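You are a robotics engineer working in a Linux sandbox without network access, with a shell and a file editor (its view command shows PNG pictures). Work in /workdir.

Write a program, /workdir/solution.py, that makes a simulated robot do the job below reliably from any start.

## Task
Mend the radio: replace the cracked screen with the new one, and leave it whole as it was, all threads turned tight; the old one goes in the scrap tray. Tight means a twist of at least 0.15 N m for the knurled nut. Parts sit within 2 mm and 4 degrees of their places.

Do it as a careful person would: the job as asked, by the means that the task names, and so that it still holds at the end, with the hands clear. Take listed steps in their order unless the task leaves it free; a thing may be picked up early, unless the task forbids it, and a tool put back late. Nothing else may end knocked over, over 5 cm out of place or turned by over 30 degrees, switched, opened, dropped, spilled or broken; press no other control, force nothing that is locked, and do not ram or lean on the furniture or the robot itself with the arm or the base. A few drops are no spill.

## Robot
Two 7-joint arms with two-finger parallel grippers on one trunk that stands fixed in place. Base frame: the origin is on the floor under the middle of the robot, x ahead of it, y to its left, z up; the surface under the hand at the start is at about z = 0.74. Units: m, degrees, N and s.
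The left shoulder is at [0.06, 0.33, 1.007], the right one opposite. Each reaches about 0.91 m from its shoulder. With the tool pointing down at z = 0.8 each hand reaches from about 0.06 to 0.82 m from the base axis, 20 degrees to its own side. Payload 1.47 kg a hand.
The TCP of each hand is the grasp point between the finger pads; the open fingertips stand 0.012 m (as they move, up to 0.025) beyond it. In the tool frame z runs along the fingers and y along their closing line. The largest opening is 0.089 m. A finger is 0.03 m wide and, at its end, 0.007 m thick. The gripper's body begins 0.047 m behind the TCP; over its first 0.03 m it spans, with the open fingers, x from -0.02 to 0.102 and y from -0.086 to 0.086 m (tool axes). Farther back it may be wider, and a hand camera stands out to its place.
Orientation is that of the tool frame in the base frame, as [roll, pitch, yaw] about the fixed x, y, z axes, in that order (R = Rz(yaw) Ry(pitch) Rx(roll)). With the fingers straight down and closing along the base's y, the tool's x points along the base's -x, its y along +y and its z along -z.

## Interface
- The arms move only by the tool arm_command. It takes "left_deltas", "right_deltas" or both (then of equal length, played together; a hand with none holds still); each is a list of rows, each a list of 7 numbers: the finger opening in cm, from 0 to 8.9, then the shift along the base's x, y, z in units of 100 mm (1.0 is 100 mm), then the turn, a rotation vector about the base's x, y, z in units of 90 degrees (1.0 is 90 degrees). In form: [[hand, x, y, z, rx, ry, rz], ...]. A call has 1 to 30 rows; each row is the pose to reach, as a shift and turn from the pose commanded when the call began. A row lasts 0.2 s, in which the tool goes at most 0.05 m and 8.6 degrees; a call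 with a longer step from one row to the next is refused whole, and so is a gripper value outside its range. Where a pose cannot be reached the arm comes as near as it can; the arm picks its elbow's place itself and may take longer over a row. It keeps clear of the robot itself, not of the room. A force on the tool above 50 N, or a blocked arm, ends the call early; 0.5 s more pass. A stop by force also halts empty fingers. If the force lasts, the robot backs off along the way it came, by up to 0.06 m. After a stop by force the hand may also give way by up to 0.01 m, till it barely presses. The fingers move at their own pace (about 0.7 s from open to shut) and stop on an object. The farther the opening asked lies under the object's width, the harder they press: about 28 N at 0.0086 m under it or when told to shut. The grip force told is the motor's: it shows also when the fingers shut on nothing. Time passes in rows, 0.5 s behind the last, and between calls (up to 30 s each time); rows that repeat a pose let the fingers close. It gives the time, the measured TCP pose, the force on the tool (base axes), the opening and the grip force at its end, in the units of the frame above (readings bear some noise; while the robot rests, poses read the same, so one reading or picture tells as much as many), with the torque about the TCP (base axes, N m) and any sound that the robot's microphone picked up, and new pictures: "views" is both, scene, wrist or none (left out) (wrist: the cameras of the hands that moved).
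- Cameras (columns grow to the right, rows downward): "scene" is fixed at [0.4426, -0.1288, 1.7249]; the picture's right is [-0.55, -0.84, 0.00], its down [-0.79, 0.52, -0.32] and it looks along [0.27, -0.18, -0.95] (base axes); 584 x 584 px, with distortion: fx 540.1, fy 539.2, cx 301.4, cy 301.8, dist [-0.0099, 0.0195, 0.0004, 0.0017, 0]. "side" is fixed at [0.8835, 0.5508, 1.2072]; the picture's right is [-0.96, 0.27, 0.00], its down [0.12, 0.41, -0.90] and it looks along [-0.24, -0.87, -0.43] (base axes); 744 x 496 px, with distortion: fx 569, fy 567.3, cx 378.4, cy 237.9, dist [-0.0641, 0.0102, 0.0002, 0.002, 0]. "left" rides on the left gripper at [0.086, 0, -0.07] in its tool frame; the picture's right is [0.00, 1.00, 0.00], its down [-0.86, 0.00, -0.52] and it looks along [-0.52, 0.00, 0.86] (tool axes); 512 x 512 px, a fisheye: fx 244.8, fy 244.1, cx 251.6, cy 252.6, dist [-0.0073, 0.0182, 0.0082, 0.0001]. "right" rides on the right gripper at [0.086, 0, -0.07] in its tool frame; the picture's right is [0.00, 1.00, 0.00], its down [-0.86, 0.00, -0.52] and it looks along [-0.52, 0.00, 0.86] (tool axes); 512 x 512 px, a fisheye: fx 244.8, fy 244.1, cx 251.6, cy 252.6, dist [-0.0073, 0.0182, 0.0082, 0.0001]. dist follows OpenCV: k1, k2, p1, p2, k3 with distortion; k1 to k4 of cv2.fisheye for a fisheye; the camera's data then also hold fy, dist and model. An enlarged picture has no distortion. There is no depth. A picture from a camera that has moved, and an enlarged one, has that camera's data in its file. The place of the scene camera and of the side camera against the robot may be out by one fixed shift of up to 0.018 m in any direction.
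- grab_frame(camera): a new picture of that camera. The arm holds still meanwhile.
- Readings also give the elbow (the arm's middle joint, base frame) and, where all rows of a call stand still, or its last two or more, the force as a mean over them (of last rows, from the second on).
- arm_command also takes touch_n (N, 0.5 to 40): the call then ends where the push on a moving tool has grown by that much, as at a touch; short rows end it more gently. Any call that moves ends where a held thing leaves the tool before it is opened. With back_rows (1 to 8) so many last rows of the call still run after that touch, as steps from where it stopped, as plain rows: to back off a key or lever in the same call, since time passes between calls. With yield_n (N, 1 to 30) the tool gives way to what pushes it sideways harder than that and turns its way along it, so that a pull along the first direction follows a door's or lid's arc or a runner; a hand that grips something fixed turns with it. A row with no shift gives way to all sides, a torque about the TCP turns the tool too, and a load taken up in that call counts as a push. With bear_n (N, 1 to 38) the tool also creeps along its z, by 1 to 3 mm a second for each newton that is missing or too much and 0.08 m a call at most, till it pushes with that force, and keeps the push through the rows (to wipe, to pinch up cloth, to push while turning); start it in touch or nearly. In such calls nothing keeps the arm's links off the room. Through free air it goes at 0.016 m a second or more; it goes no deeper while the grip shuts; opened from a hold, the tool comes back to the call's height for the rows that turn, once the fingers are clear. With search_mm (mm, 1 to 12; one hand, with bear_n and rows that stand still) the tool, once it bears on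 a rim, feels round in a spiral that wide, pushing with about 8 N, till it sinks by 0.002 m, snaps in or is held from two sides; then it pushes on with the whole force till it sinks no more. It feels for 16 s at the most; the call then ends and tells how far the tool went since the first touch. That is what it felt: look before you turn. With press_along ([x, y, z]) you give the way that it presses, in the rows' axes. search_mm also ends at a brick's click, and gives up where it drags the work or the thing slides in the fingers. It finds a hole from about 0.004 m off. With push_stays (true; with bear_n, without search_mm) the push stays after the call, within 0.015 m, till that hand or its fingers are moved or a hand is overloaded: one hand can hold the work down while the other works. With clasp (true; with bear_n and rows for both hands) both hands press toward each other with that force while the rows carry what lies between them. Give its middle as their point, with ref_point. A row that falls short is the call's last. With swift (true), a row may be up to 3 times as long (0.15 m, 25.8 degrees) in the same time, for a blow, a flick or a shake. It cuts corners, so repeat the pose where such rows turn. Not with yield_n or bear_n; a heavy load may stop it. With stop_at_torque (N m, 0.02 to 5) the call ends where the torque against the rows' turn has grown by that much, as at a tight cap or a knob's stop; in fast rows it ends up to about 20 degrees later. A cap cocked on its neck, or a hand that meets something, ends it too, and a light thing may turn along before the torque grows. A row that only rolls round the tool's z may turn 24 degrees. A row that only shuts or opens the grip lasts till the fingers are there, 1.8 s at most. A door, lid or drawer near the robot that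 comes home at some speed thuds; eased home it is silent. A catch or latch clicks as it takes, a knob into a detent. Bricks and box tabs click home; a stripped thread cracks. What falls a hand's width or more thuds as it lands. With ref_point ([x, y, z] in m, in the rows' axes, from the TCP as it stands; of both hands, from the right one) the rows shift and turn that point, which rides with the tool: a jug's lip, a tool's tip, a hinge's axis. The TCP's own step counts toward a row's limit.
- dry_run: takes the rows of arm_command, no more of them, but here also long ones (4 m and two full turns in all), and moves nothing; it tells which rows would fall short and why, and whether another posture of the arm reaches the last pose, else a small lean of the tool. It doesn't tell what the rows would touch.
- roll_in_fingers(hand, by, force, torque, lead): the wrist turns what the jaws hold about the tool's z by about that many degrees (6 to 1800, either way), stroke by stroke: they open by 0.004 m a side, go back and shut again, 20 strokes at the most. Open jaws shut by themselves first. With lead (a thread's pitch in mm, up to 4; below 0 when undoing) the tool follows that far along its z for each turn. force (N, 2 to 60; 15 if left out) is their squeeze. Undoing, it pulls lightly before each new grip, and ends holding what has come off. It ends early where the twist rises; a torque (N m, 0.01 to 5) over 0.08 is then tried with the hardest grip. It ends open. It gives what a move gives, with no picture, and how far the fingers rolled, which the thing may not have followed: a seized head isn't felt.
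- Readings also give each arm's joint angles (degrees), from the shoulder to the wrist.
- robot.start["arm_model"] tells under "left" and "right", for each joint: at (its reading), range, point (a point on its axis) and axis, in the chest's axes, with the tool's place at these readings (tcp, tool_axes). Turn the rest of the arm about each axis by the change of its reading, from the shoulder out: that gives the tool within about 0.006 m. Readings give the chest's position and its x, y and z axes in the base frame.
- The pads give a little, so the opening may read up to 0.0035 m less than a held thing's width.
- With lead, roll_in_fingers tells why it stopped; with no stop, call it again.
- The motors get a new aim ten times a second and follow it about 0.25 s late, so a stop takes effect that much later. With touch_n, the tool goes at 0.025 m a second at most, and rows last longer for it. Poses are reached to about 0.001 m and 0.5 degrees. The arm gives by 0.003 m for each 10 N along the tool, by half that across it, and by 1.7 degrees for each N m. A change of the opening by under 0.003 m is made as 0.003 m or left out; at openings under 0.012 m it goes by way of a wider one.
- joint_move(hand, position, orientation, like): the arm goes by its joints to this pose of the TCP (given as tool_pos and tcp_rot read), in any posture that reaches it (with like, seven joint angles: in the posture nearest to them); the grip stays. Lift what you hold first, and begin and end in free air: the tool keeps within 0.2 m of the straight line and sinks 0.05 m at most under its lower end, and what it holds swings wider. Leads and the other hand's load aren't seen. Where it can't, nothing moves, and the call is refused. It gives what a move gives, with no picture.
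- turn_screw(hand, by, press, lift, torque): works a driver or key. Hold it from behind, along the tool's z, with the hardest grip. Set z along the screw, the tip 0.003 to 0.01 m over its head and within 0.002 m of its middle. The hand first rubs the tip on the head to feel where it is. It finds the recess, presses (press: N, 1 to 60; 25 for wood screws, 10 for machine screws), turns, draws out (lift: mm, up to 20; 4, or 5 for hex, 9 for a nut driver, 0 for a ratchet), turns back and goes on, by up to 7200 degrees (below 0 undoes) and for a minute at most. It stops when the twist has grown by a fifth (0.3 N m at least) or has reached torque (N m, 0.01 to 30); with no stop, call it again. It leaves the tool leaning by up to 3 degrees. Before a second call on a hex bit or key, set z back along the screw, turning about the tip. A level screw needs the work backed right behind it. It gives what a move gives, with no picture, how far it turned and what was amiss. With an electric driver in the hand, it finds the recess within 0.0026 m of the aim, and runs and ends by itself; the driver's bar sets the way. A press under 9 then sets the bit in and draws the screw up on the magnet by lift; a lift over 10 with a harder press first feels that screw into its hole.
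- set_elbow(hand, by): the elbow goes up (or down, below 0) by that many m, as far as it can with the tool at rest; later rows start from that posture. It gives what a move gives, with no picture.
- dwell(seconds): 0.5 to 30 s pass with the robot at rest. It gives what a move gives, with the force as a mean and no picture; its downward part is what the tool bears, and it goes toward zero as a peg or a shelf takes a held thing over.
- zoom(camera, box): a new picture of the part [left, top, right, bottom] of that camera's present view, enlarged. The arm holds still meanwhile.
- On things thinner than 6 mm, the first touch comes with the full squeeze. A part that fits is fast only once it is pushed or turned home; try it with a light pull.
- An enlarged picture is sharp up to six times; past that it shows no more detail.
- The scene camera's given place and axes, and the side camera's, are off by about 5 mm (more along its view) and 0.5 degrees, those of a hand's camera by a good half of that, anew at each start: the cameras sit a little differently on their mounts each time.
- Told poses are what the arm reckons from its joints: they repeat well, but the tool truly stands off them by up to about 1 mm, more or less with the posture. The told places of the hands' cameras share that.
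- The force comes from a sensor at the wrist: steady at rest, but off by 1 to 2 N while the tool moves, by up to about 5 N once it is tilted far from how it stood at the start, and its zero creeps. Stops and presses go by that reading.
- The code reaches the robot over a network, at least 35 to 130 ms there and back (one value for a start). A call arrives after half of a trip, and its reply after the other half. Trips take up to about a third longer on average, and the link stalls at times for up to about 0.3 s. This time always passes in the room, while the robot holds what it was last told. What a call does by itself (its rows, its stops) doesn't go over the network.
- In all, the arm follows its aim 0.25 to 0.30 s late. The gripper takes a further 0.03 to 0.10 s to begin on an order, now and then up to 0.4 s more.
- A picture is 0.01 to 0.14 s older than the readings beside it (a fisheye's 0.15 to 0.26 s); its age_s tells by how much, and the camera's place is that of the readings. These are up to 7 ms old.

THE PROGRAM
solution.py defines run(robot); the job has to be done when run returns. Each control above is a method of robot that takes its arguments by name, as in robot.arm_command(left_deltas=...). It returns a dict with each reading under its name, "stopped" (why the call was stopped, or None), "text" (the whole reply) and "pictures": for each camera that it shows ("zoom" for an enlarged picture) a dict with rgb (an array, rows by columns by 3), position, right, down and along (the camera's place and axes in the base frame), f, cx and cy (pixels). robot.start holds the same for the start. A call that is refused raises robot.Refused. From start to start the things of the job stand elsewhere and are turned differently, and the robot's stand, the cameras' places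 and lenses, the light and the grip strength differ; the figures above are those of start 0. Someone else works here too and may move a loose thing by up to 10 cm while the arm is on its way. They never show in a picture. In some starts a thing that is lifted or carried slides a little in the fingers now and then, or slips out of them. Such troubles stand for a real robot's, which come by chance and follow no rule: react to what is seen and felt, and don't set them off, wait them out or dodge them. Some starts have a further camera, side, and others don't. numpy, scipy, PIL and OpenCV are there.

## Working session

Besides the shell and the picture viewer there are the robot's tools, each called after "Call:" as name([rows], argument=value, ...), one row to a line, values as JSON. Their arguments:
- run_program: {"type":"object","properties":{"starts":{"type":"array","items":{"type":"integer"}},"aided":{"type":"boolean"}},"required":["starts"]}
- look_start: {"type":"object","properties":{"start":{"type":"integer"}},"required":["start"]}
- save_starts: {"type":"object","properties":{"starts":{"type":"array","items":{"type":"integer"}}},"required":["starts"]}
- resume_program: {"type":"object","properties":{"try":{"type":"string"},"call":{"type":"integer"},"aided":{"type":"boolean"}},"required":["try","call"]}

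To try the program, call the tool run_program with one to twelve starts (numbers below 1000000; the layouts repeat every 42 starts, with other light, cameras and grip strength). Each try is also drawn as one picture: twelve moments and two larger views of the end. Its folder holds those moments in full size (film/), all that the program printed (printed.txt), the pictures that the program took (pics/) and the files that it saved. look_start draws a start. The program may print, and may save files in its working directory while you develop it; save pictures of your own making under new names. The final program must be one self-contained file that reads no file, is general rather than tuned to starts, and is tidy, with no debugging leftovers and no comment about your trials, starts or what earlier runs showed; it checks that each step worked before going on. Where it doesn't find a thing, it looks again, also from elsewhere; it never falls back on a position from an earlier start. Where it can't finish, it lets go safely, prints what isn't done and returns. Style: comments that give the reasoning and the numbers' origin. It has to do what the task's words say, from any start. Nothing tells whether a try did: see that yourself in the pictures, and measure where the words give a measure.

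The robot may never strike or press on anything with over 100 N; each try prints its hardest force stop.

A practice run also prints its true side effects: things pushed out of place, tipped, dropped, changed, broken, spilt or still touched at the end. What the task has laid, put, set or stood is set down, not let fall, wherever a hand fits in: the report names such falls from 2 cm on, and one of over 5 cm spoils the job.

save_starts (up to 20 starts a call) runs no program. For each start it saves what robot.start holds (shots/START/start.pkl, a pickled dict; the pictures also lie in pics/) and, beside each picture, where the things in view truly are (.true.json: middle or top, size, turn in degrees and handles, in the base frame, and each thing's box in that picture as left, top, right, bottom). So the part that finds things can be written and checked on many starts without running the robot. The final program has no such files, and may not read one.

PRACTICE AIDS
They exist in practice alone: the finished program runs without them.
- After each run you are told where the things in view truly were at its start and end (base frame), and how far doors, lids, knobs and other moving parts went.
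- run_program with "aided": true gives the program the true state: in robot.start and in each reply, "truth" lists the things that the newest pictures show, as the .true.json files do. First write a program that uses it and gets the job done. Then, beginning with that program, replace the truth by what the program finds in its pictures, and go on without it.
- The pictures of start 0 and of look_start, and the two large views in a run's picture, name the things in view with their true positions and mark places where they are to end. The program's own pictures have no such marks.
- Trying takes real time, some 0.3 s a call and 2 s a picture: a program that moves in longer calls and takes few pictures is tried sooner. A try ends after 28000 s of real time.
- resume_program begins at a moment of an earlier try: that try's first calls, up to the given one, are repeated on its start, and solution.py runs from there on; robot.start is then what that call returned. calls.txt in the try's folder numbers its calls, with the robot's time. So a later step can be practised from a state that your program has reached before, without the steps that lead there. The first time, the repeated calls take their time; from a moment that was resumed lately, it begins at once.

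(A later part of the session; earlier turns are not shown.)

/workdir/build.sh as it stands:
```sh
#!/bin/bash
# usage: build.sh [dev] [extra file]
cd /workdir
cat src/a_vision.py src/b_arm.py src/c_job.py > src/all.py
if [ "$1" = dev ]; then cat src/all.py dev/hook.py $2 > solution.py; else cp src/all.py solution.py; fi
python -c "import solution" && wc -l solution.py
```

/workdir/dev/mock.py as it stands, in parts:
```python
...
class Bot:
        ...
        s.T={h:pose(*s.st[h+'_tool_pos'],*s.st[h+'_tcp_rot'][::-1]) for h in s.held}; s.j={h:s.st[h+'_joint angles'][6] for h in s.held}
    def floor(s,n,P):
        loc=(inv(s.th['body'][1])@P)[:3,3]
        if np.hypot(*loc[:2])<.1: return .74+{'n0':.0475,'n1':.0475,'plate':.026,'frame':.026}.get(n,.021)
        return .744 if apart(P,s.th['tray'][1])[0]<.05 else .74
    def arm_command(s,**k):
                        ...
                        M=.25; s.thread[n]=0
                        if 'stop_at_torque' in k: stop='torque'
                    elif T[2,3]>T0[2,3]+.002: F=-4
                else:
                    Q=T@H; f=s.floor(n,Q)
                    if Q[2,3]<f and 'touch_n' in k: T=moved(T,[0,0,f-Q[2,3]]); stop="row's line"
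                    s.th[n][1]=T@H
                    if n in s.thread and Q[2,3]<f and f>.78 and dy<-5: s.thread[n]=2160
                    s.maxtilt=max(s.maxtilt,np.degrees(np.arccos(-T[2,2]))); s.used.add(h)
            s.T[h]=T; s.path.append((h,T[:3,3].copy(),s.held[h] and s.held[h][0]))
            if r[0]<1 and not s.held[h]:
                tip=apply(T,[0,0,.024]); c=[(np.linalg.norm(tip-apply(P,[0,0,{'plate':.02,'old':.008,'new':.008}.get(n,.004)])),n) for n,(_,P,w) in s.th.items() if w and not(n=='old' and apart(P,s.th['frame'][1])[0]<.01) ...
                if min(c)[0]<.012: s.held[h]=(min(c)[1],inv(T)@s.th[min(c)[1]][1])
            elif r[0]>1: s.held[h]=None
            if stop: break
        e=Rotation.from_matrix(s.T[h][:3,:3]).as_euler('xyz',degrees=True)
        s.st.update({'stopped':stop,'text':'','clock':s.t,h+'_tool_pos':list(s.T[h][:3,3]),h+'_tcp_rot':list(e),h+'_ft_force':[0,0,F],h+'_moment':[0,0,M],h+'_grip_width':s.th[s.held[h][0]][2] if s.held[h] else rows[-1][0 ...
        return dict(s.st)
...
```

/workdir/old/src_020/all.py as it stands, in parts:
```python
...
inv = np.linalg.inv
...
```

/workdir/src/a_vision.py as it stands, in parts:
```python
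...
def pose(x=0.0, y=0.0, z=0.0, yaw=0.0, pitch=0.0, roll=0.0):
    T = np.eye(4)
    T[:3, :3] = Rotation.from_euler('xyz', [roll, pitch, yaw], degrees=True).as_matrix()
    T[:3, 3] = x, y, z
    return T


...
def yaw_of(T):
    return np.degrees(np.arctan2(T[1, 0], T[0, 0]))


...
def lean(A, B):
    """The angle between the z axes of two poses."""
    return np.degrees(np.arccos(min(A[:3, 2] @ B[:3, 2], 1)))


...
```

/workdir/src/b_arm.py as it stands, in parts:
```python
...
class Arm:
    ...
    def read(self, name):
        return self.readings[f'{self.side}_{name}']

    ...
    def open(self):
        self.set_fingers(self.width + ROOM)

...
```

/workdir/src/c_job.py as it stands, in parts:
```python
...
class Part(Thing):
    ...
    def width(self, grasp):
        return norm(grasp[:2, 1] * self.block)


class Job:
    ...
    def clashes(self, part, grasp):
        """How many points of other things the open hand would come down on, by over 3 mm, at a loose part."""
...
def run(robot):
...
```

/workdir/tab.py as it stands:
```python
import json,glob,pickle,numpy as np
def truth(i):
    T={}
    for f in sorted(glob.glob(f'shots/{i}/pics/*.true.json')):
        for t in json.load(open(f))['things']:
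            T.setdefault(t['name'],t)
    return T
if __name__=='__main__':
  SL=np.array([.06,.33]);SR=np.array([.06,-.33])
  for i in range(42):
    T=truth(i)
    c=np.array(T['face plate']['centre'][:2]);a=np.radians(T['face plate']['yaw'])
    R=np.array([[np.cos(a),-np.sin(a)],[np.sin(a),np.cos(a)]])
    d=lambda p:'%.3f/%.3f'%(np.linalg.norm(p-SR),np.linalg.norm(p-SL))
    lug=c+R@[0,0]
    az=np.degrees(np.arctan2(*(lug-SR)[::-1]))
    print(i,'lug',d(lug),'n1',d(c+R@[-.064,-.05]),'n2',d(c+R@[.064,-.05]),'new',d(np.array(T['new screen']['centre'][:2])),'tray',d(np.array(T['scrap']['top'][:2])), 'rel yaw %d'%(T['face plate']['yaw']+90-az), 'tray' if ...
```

```bash
cd /workdir && wc -l src/*.py && sed -i 's/np.arccos(-T\[2,2\])/np.arccos(min(1,-T[2,2]))/' dev/mock.py && cat > dev/m1.py <<'E'
import sys; sys.path[:0]=['/workdir/dev']
import mock as M, numpy as np
from mock import S
M.B=M.Bot(int(sys.argv[1]))
pk=S.Job.pick
def p(self,arm,part,grasp):
    print('pick',arm.side,part.name,np.round(part.pose[:3,3],3),'tilt %.0f'%S.lean(grasp,S.pose(roll=180)),'yaw %.0f'%S.yaw_of(grasp),'w',part.width(grasp),'clash',self.clashes(part,grasp)); pk(self,arm,part,grasp)
S.Job.pick=p
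S.run(M.B)
E
python dev/m1.py 11 | head -30
```

```text
   399 src/a_vision.py
  1258 src/all.py
   271 src/b_arm.py
   588 src/c_job.py
  2516 total
done: find the radio
done: find the scrap tray and the new screen
done: unscrew the left nut
done: unscrew the right nut
pick right face plate [ 0.665 -0.192  0.766] tilt 0 yaw 90 w 0.0141 clash 0
done: take out the face plate
pick right screen frame [ 0.634 -0.158  0.766] tilt 0 yaw 180 w 0.045 clash 0
done: take out the screen frame
pick right cracked screen [ 0.634 -0.158  0.761] tilt 0 yaw 180 w 0.0318 clash 0
pick left cracked screen [0.49  0.225 0.74 ] tilt 0 yaw 180 w 0.0318 clash 0
done: put the cracked screen in the scrap tray
pick right new screen [ 0.773 -0.007  0.74 ] tilt 20 yaw 90 w 0.052 clash 0
fit the new screen: the fingers did not shut on the new screen
pick right new screen [ 0.773 -0.007  0.74 ] tilt 20 yaw 90 w 0.052 clash 0
fit the new screen: the fingers did not shut on the new screen
pick right new screen [ 0.773 -0.007  0.74 ] tilt 20 yaw 90 w 0.052 clash 0
fit the new screen: the fingers did not shut on the new screen
pick right new screen [ 0.773 -0.007  0.74 ] tilt 20 yaw 90 w 0.052 clash 0
fit the new screen: the fingers did not shut on the new screen
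pick right new screen [ 0.773 -0.007  0.74 ] tilt 20 yaw 90 w 0.052 clash 0
fit the new screen: the fingers did not shut on the new screen
pick right new screen [ 0.773 -0.007  0.74 ] tilt 20 yaw 90 w 0.052 clash 0
fit the new screen: the fingers did not shut on the new screen
not done: fit the new screen; fit the screen frame; fit the face plate; screw the left nut on tight; screw the right nut on tight; see that the cracked screen still lies in the tray
```

```bash
cd /workdir && python - <<'E'
s=open('/workdir/dev/mock.py').read()
s=s.replace("s.th[s.held[h][0]][2] if s.held[h]","s.wid(h) if s.held[h]")
s=s.replace("    def floor(s,n,P):","    def wid(s,h):\n        n,H=s.held[h]; return np.linalg.norm(inv(H)[:2,1]*{'plate':(.0141,.022),'frame':(.065,.045),'old':(.052,.0318),'new':(.052,.0318)}.get(n,(.0243,.0243)))\n    def floor(s,n,P):")
open('/workdir/dev/mock.py','w').write(s)
E
time python dev/mock.py
```

```text
0 OK t 682 tilt 20 {'left', 'right'} [] ['the radio is mended']
1 OK t 638 tilt 0 {'right'} [] ['the radio is mended']
2 OK t 667 tilt 5 {'right'} [] ['the radio is mended']
3 OK t 687 tilt 20 {'left', 'right'} [] ['the radio is mended']
4 OK t 680 tilt 5 {'left', 'right'} [] ['the radio is mended']
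5 OK t 638 tilt 0 {'right'} [] ['the radio is mended']
6 OK t 681 tilt 0 {'left', 'right'} [] ['the radio is mended']
7 OK t 680 tilt 0 {'left', 'right'} [] ['the radio is mended']
8 OK t 643 tilt 0 {'right'} [] ['the radio is mended']
9 OK t 685 tilt 0 {'left', 'right'} [] ['the radio is mended']
10 OK t 686 tilt 30 {'left', 'right'} [] ['the radio is mended']
11 OK t 713 tilt 20 {'left', 'right'} [] ['the radio is mended']
12 OK t 644 tilt 0 {'right'} [] ['the radio is mended']
13 OK t 682 tilt 0 {'left', 'right'} [] ['the radio is mended']
14 OK t 641 tilt 0 {'right'} [] ['the radio is mended']
15 OK t 686 tilt 25 {'left', 'right'} [] ['the radio is mended']
16 OK t 644 tilt 0 {'right'} [] ['the radio is mended']
17 OK t 680 tilt 0 {'left', 'right'} [] ['the radio is mended']
18 OK t 685 tilt 20 {'left', 'right'} [] ['the radio is mended']
19 OK t 639 tilt 0 {'right'} [] ['the radio is mended']
20 OK t 679 tilt 5 {'left', 'right'} [] ['the radio is mended']
21 OK t 705 tilt 5 {'left', 'right'} [] ['the radio is mended']
22 OK t 715 tilt 25 {'left', 'right'} [] ['the radio is mended']
23 OK t 642 tilt 0 {'right'} [] ['the radio is mended']
24 OK t 682 tilt 0 {'left', 'right'} [] ['the radio is mended']
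25 OK t 665 tilt 10 {'right'} [] ['the radio is mended']
26 OK t 682 tilt 5 {'left', 'right'} [] ['the radio is mended']
27 OK t 681 tilt 0 {'left', 'right'} [] ['the radio is mended']
28 OK t 707 tilt 20 {'left', 'right'} [] ['the radio is mended']
29 OK t 683 tilt 0 {'left', 'right'} [] ['the radio is mended']
30 OK t 639 tilt 0 {'right'} [] ['the radio is mended']
31 OK t 703 tilt 25 {'left', 'right'} [] ['the radio is mended']
32 OK t 708 tilt 20 {'left', 'right'} [] ['the radio is mended']
33 OK t 681 tilt 15 {'left', 'right'} [] ['the radio is mended']
34 OK t 685 tilt 0 {'left', 'right'} [] ['the radio is mended']
35 OK t 641 tilt 0 {'right'} [] ['the radio is mended']
36 OK t 705 tilt 10 {'left', 'right'} [] ['the radio is mended']
37 OK t 680 tilt 40 {'left', 'right'} [] ['the radio is mended']
38 OK t 665 tilt 10 {'right'} [] ['the radio is mended']
39 OK t 637 tilt 0 {'right'} [] ['the radio is mended']
40 OK t 643 tilt 0 {'right'} [] ['the radio is mended']
41 OK t 647 tilt 0 {'right'} [] ['the radio is mended']
real	0m42.011s
user	0m41.462s
sys	0m0.533s
```

```bash
cd /workdir && ./build.sh dev && df -h /workdir | tail -1
```

```text
1342 solution.py
/dev/vda        252G  2.2G   79G   3% /
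```

Call:
run_program(starts=[0,11,22,37,10,5])

```text
start 0: the program ran to its end; ended at 736 s after 434 calls; force stops 0; side effects: none; picture: runs/022_start0/film.png
truly, at the start (base frame, m): radio body middle [0.633, -0.318, 0.773], turned -63.0 degrees; new screen middle [0.694, -0.12, 0.749], turned -157.0 degrees; screen frame middle [0.574, -0.348, 0.775], turned -63.0 degrees; face plate middle [0.615, -0.327, 0.783], turned -63.0 degrees; knurled nut middle [0.541, -0.293, 0.789], turned -63.0 degrees; knurled nut middle [0.6, -0.407, 0.789], turned -63.0 degrees; cracked screen middle [0.574, -0.348, 0.77], turned -63.0 degrees; scrap top [0.789, 0.009, 0.744], turned -90.0 degrees; scrap tray middle [0.789, 0.009, 0.752], turned -90.0 degrees
truly, at the end (base frame, m): radio body middle [0.633, -0.318, 0.773], turned -63.0 degrees; new screen middle [0.543, -0.134, 0.749], turned 117.0 degrees; screen frame middle [0.45, -0.431, 0.749], turned -63.0 degrees; face plate middle [0.575, -0.58, 0.757], turned -63.0 degrees; knurled nut middle [0.461, -0.2, 0.747], turned 22.0 degrees; knurled nut middle [0.575, -0.52, 0.747], turned 134.0 degrees; cracked screen middle [0.79, 0.009, 0.753], turned -23.0 degrees; scrap top [0.789, 0.009, 0.744], turned -90.0 degrees
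] {'touch_n': 3} -> [ 572.6 -342.6  797.5] [179.6, 1.2, -62.7] F [-0.2, 0.1, -0.3] Mz -0.02 w 0.0318 g 27.8 j 2 22 -4 58 | stopped in row 2 (right hand): TOUCH
fit the new screen: the new screen does not go into its seat
  [ 717.6 #424] step free the hands
  [ 717.6 #424] spot new screen (545.0 -140.0 740.0 | 0.0 0.0 0.0)
    [ 719.1 #425] r move 4 [ 0.   0.   0.  46.5  0.   0.   0. ]  -> [ 572.6 -342.4  843.6] [179.6, 1.2, -62.6] F [0.0, 0.6, -0.9] Mz 0.0 w 0.0318 g 27.6 j 3 17 -5 58 | 
    [ 722.2 #426] r move 12 [  0.   -29.34 207.72   0.     0.     0.    -0.25]  -> [ 543.2 -134.4  843.8] [179.6, 1.2, -62.6] F [-0.1, 0.4, -0.6] Mz 0.01 w 0.0318 g 27.7 j 19 18 1 83 | 
  [ 722.2 #427] askew SCREEN measure_hold<set_down (544.7 -140.0 818.3 | -0.1 -0.2 -62.8) d (0.2 -0.0 0.2 | 0.0 0.0 -0.0) q 0.83 pic 427
    [ 723.8 #428] r move 4 [ 0.    0.06  0.07  0.06  0.08  0.   -0.02]  -> [ 543.2 -134.5  843.8] [179.6, 1.2, -62.6] F [-0.1, 0.4, -0.6] Mz 0.0 w 0.0318 g 27.7 j 19 18 1 83 | 
    [ 727.3 #429] r move 14 [  0.     0.09  -0.   -66.43   0.08   0.    -0.03] {'touch_n': 4} -> [ 543.8 -134.4  777.1] [179.9, 1.4, -62.6] F [-0.1, 0.5, -0.6] Mz 0.0 w 0.0318 g 28.1 j 19 26 1 83 | 
    [ 728.9 #430] r move 11 [  0.   0.   0. -20.   0.   0.   0.] {'touch_n': 2.5} -> [ 543.9 -134.2  772.5] [179.9, 1.4, -62.6] F [0.4, 0.6, -0.1] Mz 0.01 w 0.0318 g 28.3 j 19 26 1 83 | stopped in row 5 (right hand): TOUCH
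    [ 730.0 #431] r move 8 [  0.     0.     0.   -14.99   0.     0.     0.  ] {'touch_n': 2.5} -> [ 544.  -134.2  772.5] [179.9, 1.4, -62.6] F [0.1, 0.6, 0.1] Mz 0.0 w 0.0318 g 27.8 j 19 26 1 83 | stopped in row 3 (right hand): TOUCH
    [ 731.1 #432] r set_fingers 1 [4.88 0.   0.   0.   0.   0.   0.  ]  -> [ 543.9 -134.2  772.4] [179.9, 1.4, -62.6] F [0.1, 0.6, -0.2] Mz -0.01 w 0.0488 g 0.0 j 19 26 1 83 | 
    [ 732.6 #433] r move 4 [ 4.88  0.    0.   71.5   0.    0.    0.  ]  -> [ 543.3 -134.7  844. ] [179.9, 1.4, -62.6] F [0.1, 0.6, -0.3] Mz 0.01 w 0.0488 g 0.1 j 20 18 1 83 | 
  [ 732.6 #433] step take the right hand away
    [ 736.1 #434] r move 14 [   4.88 -213.52 -315.49  206.     -1.45   -0.41  -44.57]  -> [ 330.1 -450.3 1049.9] [-179.7, -0.1, -107.3] F [-0.1, 0.8, -0.3] Mz -0.01 w 0.0488 g 0.2 j -3 -38 -15 93 | 
  [ 736.1 #434] step take the left hand away
not done: fit the new screen; fit the screen frame; fit the face plate; screw the left nut on tight; screw the right nut on tight; see that the cracked screen still lies in the tray
END clock 736.1 calls 434

start 11: the program ran to its end; ended at 947 s after 562 calls; force stops 0; side effects: none; picture: runs/022_start11/film.png
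truly, at the start (base frame, m): radio body middle [0.678, -0.206, 0.773], turned -138.0 degrees; new screen middle [0.773, -0.007, 0.749], turned -36.0 degrees; screen frame middle [0.634, -0.157, 0.775], turned -138.0 degrees; face plate middle [0.665, -0.192, 0.783], turned -138.0 degrees; knurled nut middle [0.679, -0.112, 0.789], turned -138.0 degrees; knurled nut middle [0.584, -0.197, 0.789], turned -138.0 degrees; cracked screen middle [0.634, -0.157, 0.77], turned -138.0 degrees; scrap top [0.717, 0.262, 0.744], turned -96.0 degrees
truly, at the end (base frame, m): radio body middle [0.617, -0.284, 0.773], turned 168.0 degrees; new screen middle [0.63, -0.219, 0.77], turned 168.0 degrees; screen frame middle [0.63, -0.219, 0.775], turned 168.0 degrees; face plate middle [0.621, -0.264, 0.783], turned 168.0 degrees; knurled nut middle [0.694, -0.229, 0.789], turned -94.0 degrees; knurled nut middle [0.569, -0.202, 0.789], turned -87.0 degrees; cracked screen middle [0.716, 0.262, 0.753], turned 174.0 degrees; scrap top [0.717, 0.262, 0.744], turned -96.0 degrees
51] r move 1 [ 4.13  0.    0.   -0.83  0.   -0.    0.  ]  -> [ 568.9 -204.1  810. ] [-179.9, -0.2, 168.2] F [-0.4, 0.0, 0.3] Mz 0.0 w 0.0411 g 0.1 j -12 25 28 -142 | 
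    [ 930.3 #552] r set_fingers 1 [0. 0. 0. 0. 0. 0. 0.]  -> [ 569.2 -204.1  809.3] [-179.9, -0.2, 168.2] F [-0.3, 0.0, 0.4] Mz -0.03 w 0.0248 g 27.8 j -12 25 28 -142 | 
    [ 933.2 #553] r roll 26 [   0.    0.    0.    0.    0.    0. -300.] {'stop_at_torque': 0.2} -> [ 568.2 -202.9  809. ] [-179.9, -0.2, 66.6] F [-1.1, 1.4, 0.4] Mz -0.16 w 0.0237 g 27.8 j 3 22 11 -48 | stopped in row 10 (right hand): the torque grew by the amount asked; the commanded pose is now the measured one
    [ 934.1 #554] r roll 1 [ 0.    0.    0.    0.   -0.    0.02 -6.  ]  -> [ 568.2 -202.9  809. ] [-179.9, -0.2, 61.2] F [-1.3, 0.0, 0.3] Mz 0.21 w 0.0237 g 28.1 j 4 22 10 -43 | 
    [ 934.9 #555] r roll 1 [ 0.    0.    0.    0.   -0.    0.02 -6.  ]  -> [ 568.2 -203.   808.9] [-179.9, -0.2, 55.5] F [-1.0, -0.2, 0.1] Mz 0.25 w 0.0241 g 27.8 j 5 22 9 -38 | 
    [ 935.9 #556] r set_fingers 1 [4.13 0.   0.   0.   0.   0.   0.  ]  -> [ 568.2 -203.   809. ] [-179.9, -0.2, 55.0] F [-0.3, 0.0, 0.3] Mz 0.01 w 0.0411 g 0.0 j 5 22 9 -37 | 
done: screw the right nut on tight
  [ 935.9 #556] step see that the cracked screen still lies in the tray
    [ 937.1 #557] r move 3 [ 4.13  0.    0.   35.    0.    0.    0.  ]  -> [ 568.3 -203.3  843.9] [-179.9, -0.2, 55.0] F [-0.3, 0.1, 0.3] Mz 0.01 w 0.0411 g 0.1 j 4 19 9 -38 | 
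    [ 940.6 #558] r move 14 [  4.13  85.84 408.38  34.74  22.23 -19.98 -12.32]  -> [653.5 205.6 878.7] [179.9, -29.9, 42.4] F [-0.6, -1.0, 0.7] Mz 0.01 w 0.0411 g 0.1 j 37 54 7 3 | 
  [ 940.6 #559] recog TRAY sight<look (716.0 261.3 738.9 | 0.0 0.0 83.5) d (0.3 -0.3 -1.1 | 0.0 0.0 -0.1) q 0.89 pic 559
    [ 942.1 #560] r move 4 [  4.13  -0.71  -0.72 -34.73  -3.31   3.71  -0.09]  -> [653.3 204.8 844.3] [179.9, -25.2, 42.4] F [-0.7, -0.9, 0.7] Mz 0.0 w 0.0411 g 0.2 j 38 60 7 3 | 
  [ 942.1 #561] recog SCREEN sight<look (715.2 261.1 743.3 | 0.0 0.0 174.2) d (0.2 -0.2 3.3 | 0.0 0.0 0.0) q 1.00 pic 561
done: see that the cracked screen still lies in the tray
  [ 942.1 #561] step free the hands
  [ 942.1 #561] step take the right hand away
    [ 947.3 #562] r move 22 [   4.13 -323.21 -654.8   205.91   -3.46   26.4   -68.04]  -> [ 330.6 -449.6 1049.6] [-180.0, 0.3, -27.0] F [-0.1, -0.1, 0.3] Mz 0.0 w 0.0411 g 0.0 j 9 -40 -23 19 | 
  [ 947.3 #562] step take the left hand away
the radio is mended
END clock 947.3 calls 562

start 22: the program ran to its end; ended at 813 s after 470 calls; force stops 0; side effects: none; picture: runs/022_start22/film.png
truly, at the start (base frame, m): radio body middle [0.771, -0.215, 0.773], turned -83.0 degrees; new screen middle [0.787, 0.002, 0.749], turned 24.0 degrees; screen frame middle [0.705, -0.223, 0.775], turned -83.0 degrees; face plate middle [0.751, -0.217, 0.783], turned -83.0 degrees; knurled nut middle [0.693, -0.16, 0.789], turned -83.0 degrees; knurled nut middle [0.709, -0.287, 0.789], turned -83.0 degrees; cracked screen middle [0.705, -0.223, 0.77], turned -83.0 degrees; scrap top [0.699, 0.228, 0.744], turned -46.0 degrees; scrap tray middle [0.699, 0.228, 0.752], turned -46.0 degrees
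truly, at the end (base frame, m): radio body middle [0.769, -0.216, 0.773], turned -83.0 degrees; new screen middle [0.704, -0.224, 0.77], turned -83.0 degrees; screen frame middle [0.705, -0.224, 0.775], turned -83.0 degrees; face plate middle [0.75, -0.219, 0.783], turned -83.0 degrees; knurled nut middle [0.692, -0.162, 0.789], turned -3.0 degrees; knurled nut middle [0.708, -0.289, 0.789], turned -21.0 degrees; cracked screen middle [0.699, 0.228, 0.753], turned 171.0 degrees; scrap top [0.699, 0.228, 0.744], turned -46.0 degrees
r move 1 [ 4.13  0.    0.   -0.83 -0.   -0.   -0.  ]  -> [ 709.  -288.4  809.4] [-179.9, 0.1, 160.2] F [-0.6, 0.4, 0.0] Mz 0.03 w 0.0411 g 0.1 j -21 51 37 -139 | 
    [ 796.1 #460] r set_fingers 1 [0. 0. 0. 0. 0. 0. 0.]  -> [ 708.9 -289.   808.6] [-179.9, 0.1, 160.2] F [-0.9, -1.4, 0.6] Mz 0.02 w 0.0249 g 27.4 j -21 51 37 -139 | 
    [ 798.7 #461] r roll 26 [   0.    0.    0.    0.    0.    0. -300.] {'stop_at_torque': 0.2} -> [ 708.2 -288.1  808.6] [-179.9, 0.1, 60.1] F [-1.5, 0.7, 0.9] Mz -0.14 w 0.0237 g 28.1 j -9 46 19 -47 | stopped in row 10 (right hand): the torque grew by the amount asked; the commanded pose is now the measured one
    [ 799.6 #462] r roll 1 [ 0.    0.    0.    0.   -0.01 -0.   -6.  ]  -> [ 708.4 -288.   808.6] [180.0, 0.1, 54.7] F [0.1, -0.2, 0.0] Mz 0.26 w 0.024 g 28.2 j -8 46 18 -42 | 
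    [ 800.4 #463] r roll 1 [ 0.    0.    0.    0.   -0.01 -0.   -6.  ]  -> [ 708.5 -288.1  808.6] [180.0, 0.1, 48.7] F [-0.9, 0.5, 0.5] Mz 0.37 w 0.024 g 27.8 j -8 46 17 -37 | 
    [ 801.4 #464] r set_fingers 1 [4.13 0.   0.   0.   0.   0.   0.  ]  -> [ 708.5 -288.2  808.6] [-180.0, 0.1, 48.2] F [-0.8, 0.5, 0.1] Mz 0.02 w 0.0411 g 0.1 j -8 46 16 -36 | 
done: screw the right nut on tight
  [ 801.4 #464] step see that the cracked screen still lies in the tray
    [ 802.6 #465] r move 3 [ 4.13  0.    0.   35.4   0.    0.    0.  ]  -> [ 707.7 -288.2  843.9] [-180.0, 0.0, 48.2] F [-0.8, 0.5, -0.1] Mz 0.03 w 0.0411 g 0.0 j -8 43 17 -37 | 
    [ 806.2 #466] r move 15 [  4.13 -64.1  469.01  41.54  17.61 -17.94  -6.83]  -> [644.3 180.9 885.8] [179.9, -25.0, 41.4] F [-1.1, 0.6, 0.6] Mz -0.05 w 0.0411 g 0.1 j 31 51 15 8 | 
  [ 806.2 #467] recog TRAY sight<look (698.8 227.2 739.0 | 0.0 0.0 134.1) d (-1.1 1.2 -1.0 | 0.0 0.0 0.2) q 0.90 pic 467
    [ 808.0 #468] r move 5 [  4.13  -0.71  -1.9  -41.62  -3.27   3.78  -0.13]  -> [643.4 178.8 843.6] [179.9, -20.1, 41.3] F [-0.9, 0.7, 0.5] Mz -0.02 w 0.0411 g 0.1 j 33 58 15 7 | 
  [ 808.0 #469] recog SCREEN sight<look (698.7 227.4 743.7 | 0.0 0.0 170.8) d (0.1 -0.1 3.7 | 0.0 0.0 -0.0) q 0.99 pic 469
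done: see that the cracked screen still lies in the tray
  [ 808.0 #469] step free the hands
  [ 808.0 #469] step take the right hand away
    [ 813.1 #470] r move 22 [   4.13 -313.44 -628.94  206.12   -1.85   21.33  -71.44]  -> [ 329.7 -449.8 1050.2] [-179.9, -0.3, -31.1] F [-0.7, 0.5, 0.0] Mz 0.03 w 0.0411 g 0.0 j -6 -37 -13 15 | 
  [ 813.1 #470] step take the left hand away
the radio is mended
END clock 813.1 calls 470

start 37: the program ran to its end; ended at 798 s after 476 calls; force stops 0; side effects: none; picture: runs/022_start37/film.png
truly, at the start (base frame, m): radio body middle [0.551, -0.236, 0.773], turned -92.0 degrees; new screen middle [0.608, -0.101, 0.749], turned 37.0 degrees; screen frame middle [0.486, -0.234, 0.775], turned -92.0 degrees; face plate middle [0.532, -0.235, 0.783], turned -92.0 degrees; knurled nut middle [0.484, -0.17, 0.789], turned -92.0 degrees; knurled nut middle [0.479, -0.297, 0.789], turned -92.0 degrees; cracked screen middle [0.486, -0.234, 0.77], turned -92.0 degrees; scrap top [0.866, 0.038, 0.744], turned -94.0 degrees; scrap tray middle [0.866, 0.038, 0.752], turned -94.0 degrees
truly, at the end (base frame, m): radio body middle [0.55, -0.238, 0.773], turned -91.0 degrees; new screen middle [0.485, -0.236, 0.77], turned 89.0 degrees; screen frame middle [0.485, -0.236, 0.775], turned -91.0 degrees; face plate middle [0.531, -0.237, 0.783], turned -91.0 degrees; knurled nut middle [0.482, -0.172, 0.789], turned -51.0 degrees; knurled nut middle [0.479, -0.3, 0.789], turned -49.0 degrees; cracked screen middle [0.865, 0.038, 0.753], turned 160.0 degrees; scrap top [0.866, 0.038, 0.744], turned -94.0 degrees
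-0.02  0.01 -6.  ]  -> [ 479.2 -299.8  809.3] [-179.9, -0.1, 51.4] F [-0.2, 0.8, -0.3] Mz 0.28 w 0.0247 g 27.7 j 0 6 4 -46 | 
    [ 782.2 #465] r roll 1 [ 0.    0.    0.    0.   -0.02  0.01 -6.  ]  -> [ 479.  -300.   809.3] [-179.9, -0.1, 45.5] F [-1.1, 0.1, 0.5] Mz 0.17 w 0.0247 g 27.5 j 0 6 4 -41 | 
    [ 783.0 #466] r roll 1 [ 0.    0.    0.    0.   -0.02  0.01 -6.  ]  -> [ 479.2 -299.9  809.2] [-179.9, -0.1, 39.4] F [-0.5, 0.3, 0.0] Mz 0.14 w 0.0247 g 27.9 j 0 6 4 -35 | 
    [ 783.8 #467] r roll 1 [ 0.    0.    0.    0.   -0.02  0.01 -6.  ]  -> [ 479.3 -299.8  809.2] [-179.9, -0.1, 33.1] F [-0.1, -0.3, -0.3] Mz 0.06 w 0.0245 g 27.5 j 0 6 3 -28 | 
    [ 784.6 #468] r roll 1 [ 0.    0.    0.    0.   -0.02  0.01 -6.  ]  -> [ 479.4 -299.7  809.2] [-179.9, -0.2, 27.6] F [-0.3, 0.4, 0.6] Mz 0.13 w 0.024 g 27.5 j 0 6 3 -23 | 
    [ 785.6 #469] r roll 1 [ 0.    0.    0.    0.   -0.02  0.01 -6.  ]  -> [ 479.6 -299.8  809.2] [-179.7, 0.0, 21.6] F [-0.7, 0.3, 0.1] Mz 0.26 w 0.024 g 27.9 j 1 6 2 -17 | 
    [ 786.6 #470] r set_fingers 1 [4.13 0.   0.   0.   0.   0.   0.  ]  -> [ 479.5 -299.8  809.2] [-179.7, 0.0, 21.0] F [-0.7, 0.2, -0.2] Mz -0.01 w 0.0413 g 0.1 j 1 6 2 -17 | 
done: screw the right nut on tight
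  [ 786.6 #470] step see that the cracked screen still lies in the tray
    [ 787.8 #471] r move 3 [ 4.13  0.    0.   34.4   0.    0.    0.  ]  -> [ 478.7 -299.7  844.3] [-179.7, -0.1, 21.0] F [-0.5, 0.2, -0.6] Mz 0.0 w 0.0413 g 0.0 j 1 1 2 -17 | 
    [ 791.2 #472] r move 14 [  4.13 308.86 305.79  34.74  11.55 -27.82   3.77]  -> [788.    5.7 878.4] [179.8, -29.8, 25.1] F [-0.5, 0.1, 0.6] Mz 0.0 w 0.0413 g 0.0 j 21 55 5 2 | 
  [ 791.2 #473] recog TRAY sight<look (865.8 39.2 740.1 | 0.0 0.0 85.6) d (-2.1 -2.2 0.1 | 0.0 0.0 0.1) q 0.91 pic 473
    [ 792.8 #474] r move 4 [  4.13   1.13  -3.04 -34.64  -2.02   4.51  -0.31]  -> [789.3   3.1 844.2] [179.9, -25.0, 24.5] F [-0.7, 0.0, 0.3] Mz -0.02 w 0.0413 g 0.1 j 22 62 5 2 | 
  [ 792.8 #475] recog SCREEN sight<look (865.6 38.4 744.2 | 0.0 0.0 160.4) d (0.1 -0.2 4.2 | 0.0 0.0 -0.0) q 1.00 pic 475
done: see that the cracked screen still lies in the tray
  [ 792.8 #475] step free the hands
  [ 792.8 #475] step take the right hand away
    [ 797.5 #476] r move 20 [   4.13 -459.41 -453.28  205.94    0.49   25.83  -50.26]  -> [ 329.8 -450.4 1049.9] [-179.8, -0.1, -26.5] F [-0.3, 0.5, -0.4] Mz -0.01 w 0.0413 g 0.1 j -1 -38 -16 13 | 
  [ 797.5 #476] step take the left hand away
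the radio is mended
END clock 797.5 calls 476

start 10: the program ran to its end; ended at 781 s after 461 calls; force stops 0; side effects: none; picture: runs/022_start10/film.png
truly, at the start (base frame, m): radio body middle [0.67, -0.248, 0.773], turned -89.0 degrees; new screen middle [0.648, -0.016, 0.749], turned -89.0 degrees; screen frame middle [0.604, -0.249, 0.775], turned -89.0 degrees; face plate middle [0.65, -0.248, 0.783], turned -89.0 degrees; knurled nut middle [0.599, -0.185, 0.789], turned -89.0 degrees; knurled nut middle [0.601, -0.313, 0.789], turned -89.0 degrees; cracked screen middle [0.604, -0.249, 0.77], turned -89.0 degrees; scrap top [0.817, 0.002, 0.744], turned 65.0 degrees
truly, at the end (base frame, m): radio body middle [0.668, -0.247, 0.773], turned -89.0 degrees; new screen middle [0.603, -0.248, 0.77], turned -89.0 degrees; screen frame middle [0.603, -0.248, 0.775], turned -89.0 degrees; face plate middle [0.649, -0.247, 0.783], turned -89.0 degrees; knurled nut middle [0.598, -0.184, 0.789], turned -31.0 degrees; knurled nut middle [0.599, -0.312, 0.789], turned -30.0 degrees; cracked screen middle [0.817, 0.002, 0.753], turned 157.0 degrees; scrap top [0.817, 0.002, 0.744], turned 65.0 degrees
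#450] r move 1 [ 4.13  0.    0.   -0.83 -0.    0.    0.  ]  -> [ 599.7 -312.6  810.7] [180.0, 0.2, 141.8] F [-0.3, 0.3, 0.0] Mz 0.0 w 0.0411 g 0.0 j 9 25 -7 -143 | 
    [ 765.2 #451] r set_fingers 1 [0. 0. 0. 0. 0. 0. 0.]  -> [ 600.1 -314.1  810.3] [-179.9, 0.1, 141.7] F [-1.8, -1.9, 0.2] Mz -0.02 w 0.0247 g 27.8 j 8 25 -7 -143 | 
    [ 767.7 #452] r roll 26 [   0.    0.    0.    0.    0.    0. -300.] {'stop_at_torque': 0.2} -> [ 599.6 -312.5  810.5] [-179.8, 0.2, 50.6] F [0.1, -0.3, 0.1] Mz -0.09 w 0.0237 g 28.5 j 23 27 -23 -58 | stopped in row 9 (right hand): the torque grew by the amount asked; the commanded pose is now the measured one
    [ 768.5 #453] r roll 1 [ 0.    0.    0.    0.   -0.03 -0.   -6.  ]  -> [ 599.8 -312.4  810.5] [-179.9, 0.2, 45.5] F [0.1, 0.2, 0.0] Mz 0.25 w 0.0239 g 28.1 j 24 27 -24 -54 | 
    [ 769.4 #454] r roll 1 [ 0.    0.    0.    0.   -0.03 -0.   -6.  ]  -> [ 599.6 -312.6  810.5] [-180.0, 0.1, 39.6] F [2.2, 0.6, 0.1] Mz 0.27 w 0.0239 g 28.1 j 25 27 -25 -48 | 
    [ 770.4 #455] r set_fingers 1 [4.13 0.   0.   0.   0.   0.   0.  ]  -> [ 599.5 -312.6  810.4] [180.0, 0.1, 39.0] F [0.0, 0.1, 0.0] Mz -0.01 w 0.0411 g 0.1 j 25 27 -25 -48 | 
done: screw the right nut on tight
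  [ 770.4 #455] step see that the cracked screen still lies in the tray
    [ 771.6 #456] r move 3 [ 4.13  0.    0.   33.5   0.    0.    0.  ]  -> [ 599.5 -312.9  843.7] [180.0, 0.1, 39.0] F [0.2, 0.0, 0.1] Mz -0.01 w 0.0411 g 0.0 j 25 23 -26 -46 | 
    [ 774.6 #457] r move 12 [  4.13 158.89 290.12  47.43  10.38 -17.44 -14.7 ]  -> [758.  -22.6 891.1] [179.9, -19.9, 24.2] F [0.0, 0.1, 0.1] Mz 0.0 w 0.0411 g 0.0 j 35 52 -20 -9 | 
  [ 774.6 #458] recog TRAY sight<look (817.0 0.0 739.1 | 0.0 0.0 64.7) d (-1.6 -2.7 -0.9 | 0.0 0.0 -0.0) q 0.90 pic 458
    [ 776.4 #459] r move 5 [  4.13  -0.32  -3.26 -47.33  -1.97   4.56  -0.33]  -> [757.9 -25.8 844.3] [179.8, -15.0, 23.9] F [-0.1, 0.3, 0.1] Mz -0.01 w 0.0411 g 0.1 j 33 59 -19 -8 | 
  [ 776.4 #460] recog SCREEN sight<look (816.8 0.1 743.9 | 0.0 0.0 156.7) d (0.1 -0.1 3.9 | 0.0 0.0 0.0) q 1.00 pic 460
done: see that the cracked screen still lies in the tray
  [ 776.4 #460] step free the hands
  [ 776.4 #460] step take the right hand away
    [ 780.9 #461] r move 19 [   4.13 -427.99 -424.27  205.91   -0.98   15.27  -39.28]  -> [ 329.9 -450.2 1049.8] [-180.0, 0.1, -15.4] F [0.3, 0.0, -0.2] Mz 0.01 w 0.0411 g 0.0 j 26 -46 -34 18 | 
  [ 780.9 #461] step take the left hand away
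the radio is mended
END clock 780.9 calls 461

start 5: the program ran to its end; ended at 706 s after 431 calls; force stops 0; side effects: none; picture: runs/022_start5/film.png
truly, at the start (base frame, m): radio body middle [0.639, -0.284, 0.773], turned -120.0 degrees; new screen middle [0.535, -0.084, 0.749], turned 163.0 degrees; screen frame middle [0.583, -0.25, 0.775], turned -120.0 degrees; face plate middle [0.622, -0.274, 0.783], turned -120.0 degrees; knurled nut middle [0.612, -0.193, 0.789], turned -120.0 degrees; knurled nut middle [0.547, -0.304, 0.789], turned -120.0 degrees; cracked screen middle [0.583, -0.25, 0.77], turned -120.0 degrees; scrap top [0.449, 0.06, 0.744], turned 39.0 degrees; scrap tray middle [0.449, 0.06, 0.752], turned 39.0 degrees
truly, at the end (base frame, m): radio body middle [0.638, -0.284, 0.773], turned -120.0 degrees; new screen middle [0.582, -0.25, 0.77], turned -120.0 degrees; screen frame middle [0.582, -0.25, 0.775], turned -121.0 degrees; face plate middle [0.622, -0.273, 0.783], turned -120.0 degrees; knurled nut middle [0.61, -0.193, 0.789], turned -45.0 degrees; knurled nut middle [0.545, -0.304, 0.789], turned -64.0 degrees; cracked screen middle [0.449, 0.06, 0.753], turned -135.0 degrees; scrap top [0.449, 0.06, 0.744], turned 39.0 degrees
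 -0.02 -6.  ]  -> [ 545.3 -304.6  809.6] [179.9, 0.2, 71.6] F [0.3, 0.4, -0.2] Mz 0.21 w 0.0249 g 28.0 j -5 16 9 -65 | 
    [ 691.2 #420] r roll 1 [ 0.    0.    0.    0.   -0.   -0.02 -6.  ]  -> [ 545.2 -304.5  809.6] [-180.0, 0.2, 65.2] F [-0.5, 0.7, 0.1] Mz 0.17 w 0.0249 g 27.2 j -4 16 8 -59 | 
    [ 692.0 #421] r roll 1 [ 0.    0.    0.    0.   -0.   -0.02 -6.  ]  -> [ 545.2 -304.6  809.5] [-180.0, 0.2, 59.1] F [0.1, 0.2, 0.1] Mz 0.06 w 0.0249 g 27.9 j -4 16 7 -53 | 
    [ 692.8 #422] r roll 1 [ 0.    0.    0.    0.   -0.   -0.02 -6.  ]  -> [ 545.3 -304.4  809.5] [-180.0, 0.2, 53.3] F [1.1, 0.7, 0.1] Mz 0.0 w 0.0244 g 28.2 j -3 16 6 -48 | 
    [ 693.6 #423] r roll 1 [ 0.    0.    0.    0.   -0.   -0.02 -6.  ]  -> [ 545.2 -304.4  809.5] [180.0, 0.2, 47.7] F [-0.6, 0.6, 0.2] Mz 0.26 w 0.0235 g 27.6 j -2 16 5 -42 | 
    [ 694.4 #424] r roll 1 [ 0.    0.    0.    0.   -0.   -0.02 -6.  ]  -> [ 545.4 -304.2  809.5] [-180.0, 0.1, 41.8] F [0.3, 0.3, -0.1] Mz 0.34 w 0.024 g 28.2 j -1 16 4 -37 | 
    [ 695.4 #425] r set_fingers 1 [4.13 0.   0.   0.   0.   0.   0.  ]  -> [ 545.4 -304.2  809.5] [-180.0, 0.1, 41.2] F [0.2, 0.7, 0.0] Mz 0.01 w 0.0411 g 0.2 j -1 16 4 -36 | 
done: screw the right nut on tight
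  [ 695.4 #425] step see that the cracked screen still lies in the tray
    [ 696.6 #426] r move 3 [ 4.13  0.    0.   34.4   0.    0.    0.  ]  -> [ 545.1 -304.8  844.2] [-180.0, 0.1, 41.2] F [0.1, 0.8, 0.2] Mz 0.01 w 0.0411 g 0.1 j -1 12 4 -37 | 
    [ 699.8 #427] r move 13 [   4.13 -107.6   352.56   61.      0.2    -0.04    4.25]  -> [437.3  47.9 904.7] [179.8, 0.1, 45.5] F [-0.1, 0.6, 0.0] Mz 0.01 w 0.0411 g 0.0 j 25 16 21 4 | 
  [ 699.8 #428] recog TRAY sight<look (448.7 59.7 739.2 | 0.0 0.0 39.2) d (0.6 0.3 -0.8 | 0.0 0.0 -0.1) q 0.89 pic 428
    [ 701.5 #429] r move 5 [  4.13 -17.01 -16.91 -55.91   0.06   0.02  -0.13]  -> [420.4  31.  848.9] [179.8, 0.1, 45.5] F [-0.2, 0.5, 0.1] Mz 0.01 w 0.0411 g 0.1 j 25 17 21 5 | 
  [ 701.5 #430] recog SCREEN sight<look (448.8 59.8 743.6 | 0.0 0.0 -134.9) d (-0.1 -0.2 3.6 | 0.0 0.0 -0.0) q 1.00 pic 430
done: see that the cracked screen still lies in the tray
  [ 701.5 #430] step free the hands
  [ 701.5 #430] step take the right hand away
    [ 705.6 #431] r move 17 [   4.13  -90.57 -481.26  201.03    0.07   -0.02  -74.85]  -> [ 330.1 -450.6 1049.4] [-179.8, -0.1, -29.5] F [0.1, 0.4, -0.2] Mz 0.01 w 0.0411 g 0.0 j -10 -37 -10 11 | 
  [ 705.6 #431] step take the left hand away
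the radio is mended
END clock 705.6 calls 431
```

```bash
cd /workdir && for r in runs/022_*; do echo == $r; grep -v "^  " $r/printed.txt | grep -v "^done"; done; grep -n "step " runs/022_start0/printed.txt | cut -c1-80
```

```text
== runs/022_start0
unscrew the right nut: the right nut slipped out of the fingers
unscrew the right nut: something is in the way of the fingers at the right nut
unscrew the right nut: something is in the way of the fingers at the right nut
fit the new screen: the new screen does not go into its seat
fit the new screen: the new screen does not go into its seat
fit the new screen: the new screen does not go into its seat
fit the new screen: the new screen does not go into its seat
fit the new screen: the new screen does not go into its seat
fit the new screen: the new screen does not go into its seat
not done: fit the new screen; fit the screen frame; fit the face plate; screw the left nut on tight; screw the right nut on tight; see that the cracked screen still lies in the tray
END clock 736.1 calls 434
== runs/022_start10
take out the face plate: the face plate met something on its way down
the radio is mended
END clock 780.9 calls 461
== runs/022_start11
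fit the new screen: the new screen slipped out of the fingers
screw the left nut on tight: the left nut does not sit in its seat
screw the left nut on tight: the left nut slipped out of the fingers
screw the left nut on tight: the right arm did not get where it was sent
the radio is mended
END clock 947.3 calls 562
== runs/022_start22
the radio is mended
END clock 813.1 calls 470
== runs/022_start37
fit the face plate: the face plate slipped out of the fingers
screw the left nut on tight: the left nut does not sit in its seat
the radio is mended
END clock 797.5 calls 476
== runs/022_start5
the radio is mended
END clock 705.6 calls 431
1:  [   0.0 #0] step find the radio
24:  [  31.5 #20] step find the scrap tray and the new screen
42:  [  63.0 #35] step unscrew the left nut
104:  [ 168.0 #93] step unscrew the right nut
259:  [ 333.1 #192] step take out the face plate
279:  [ 359.4 #209] step take out the screen frame
300:  [ 386.8 #226] step put the cracked screen in the scrap tray
348:  [ 466.1 #268] step fit the new screen
528:  [ 717.6 #424] step free the hands
539:  [ 732.6 #433] step take the right hand away
541:  [ 736.1 #434] step take the left hand away
```

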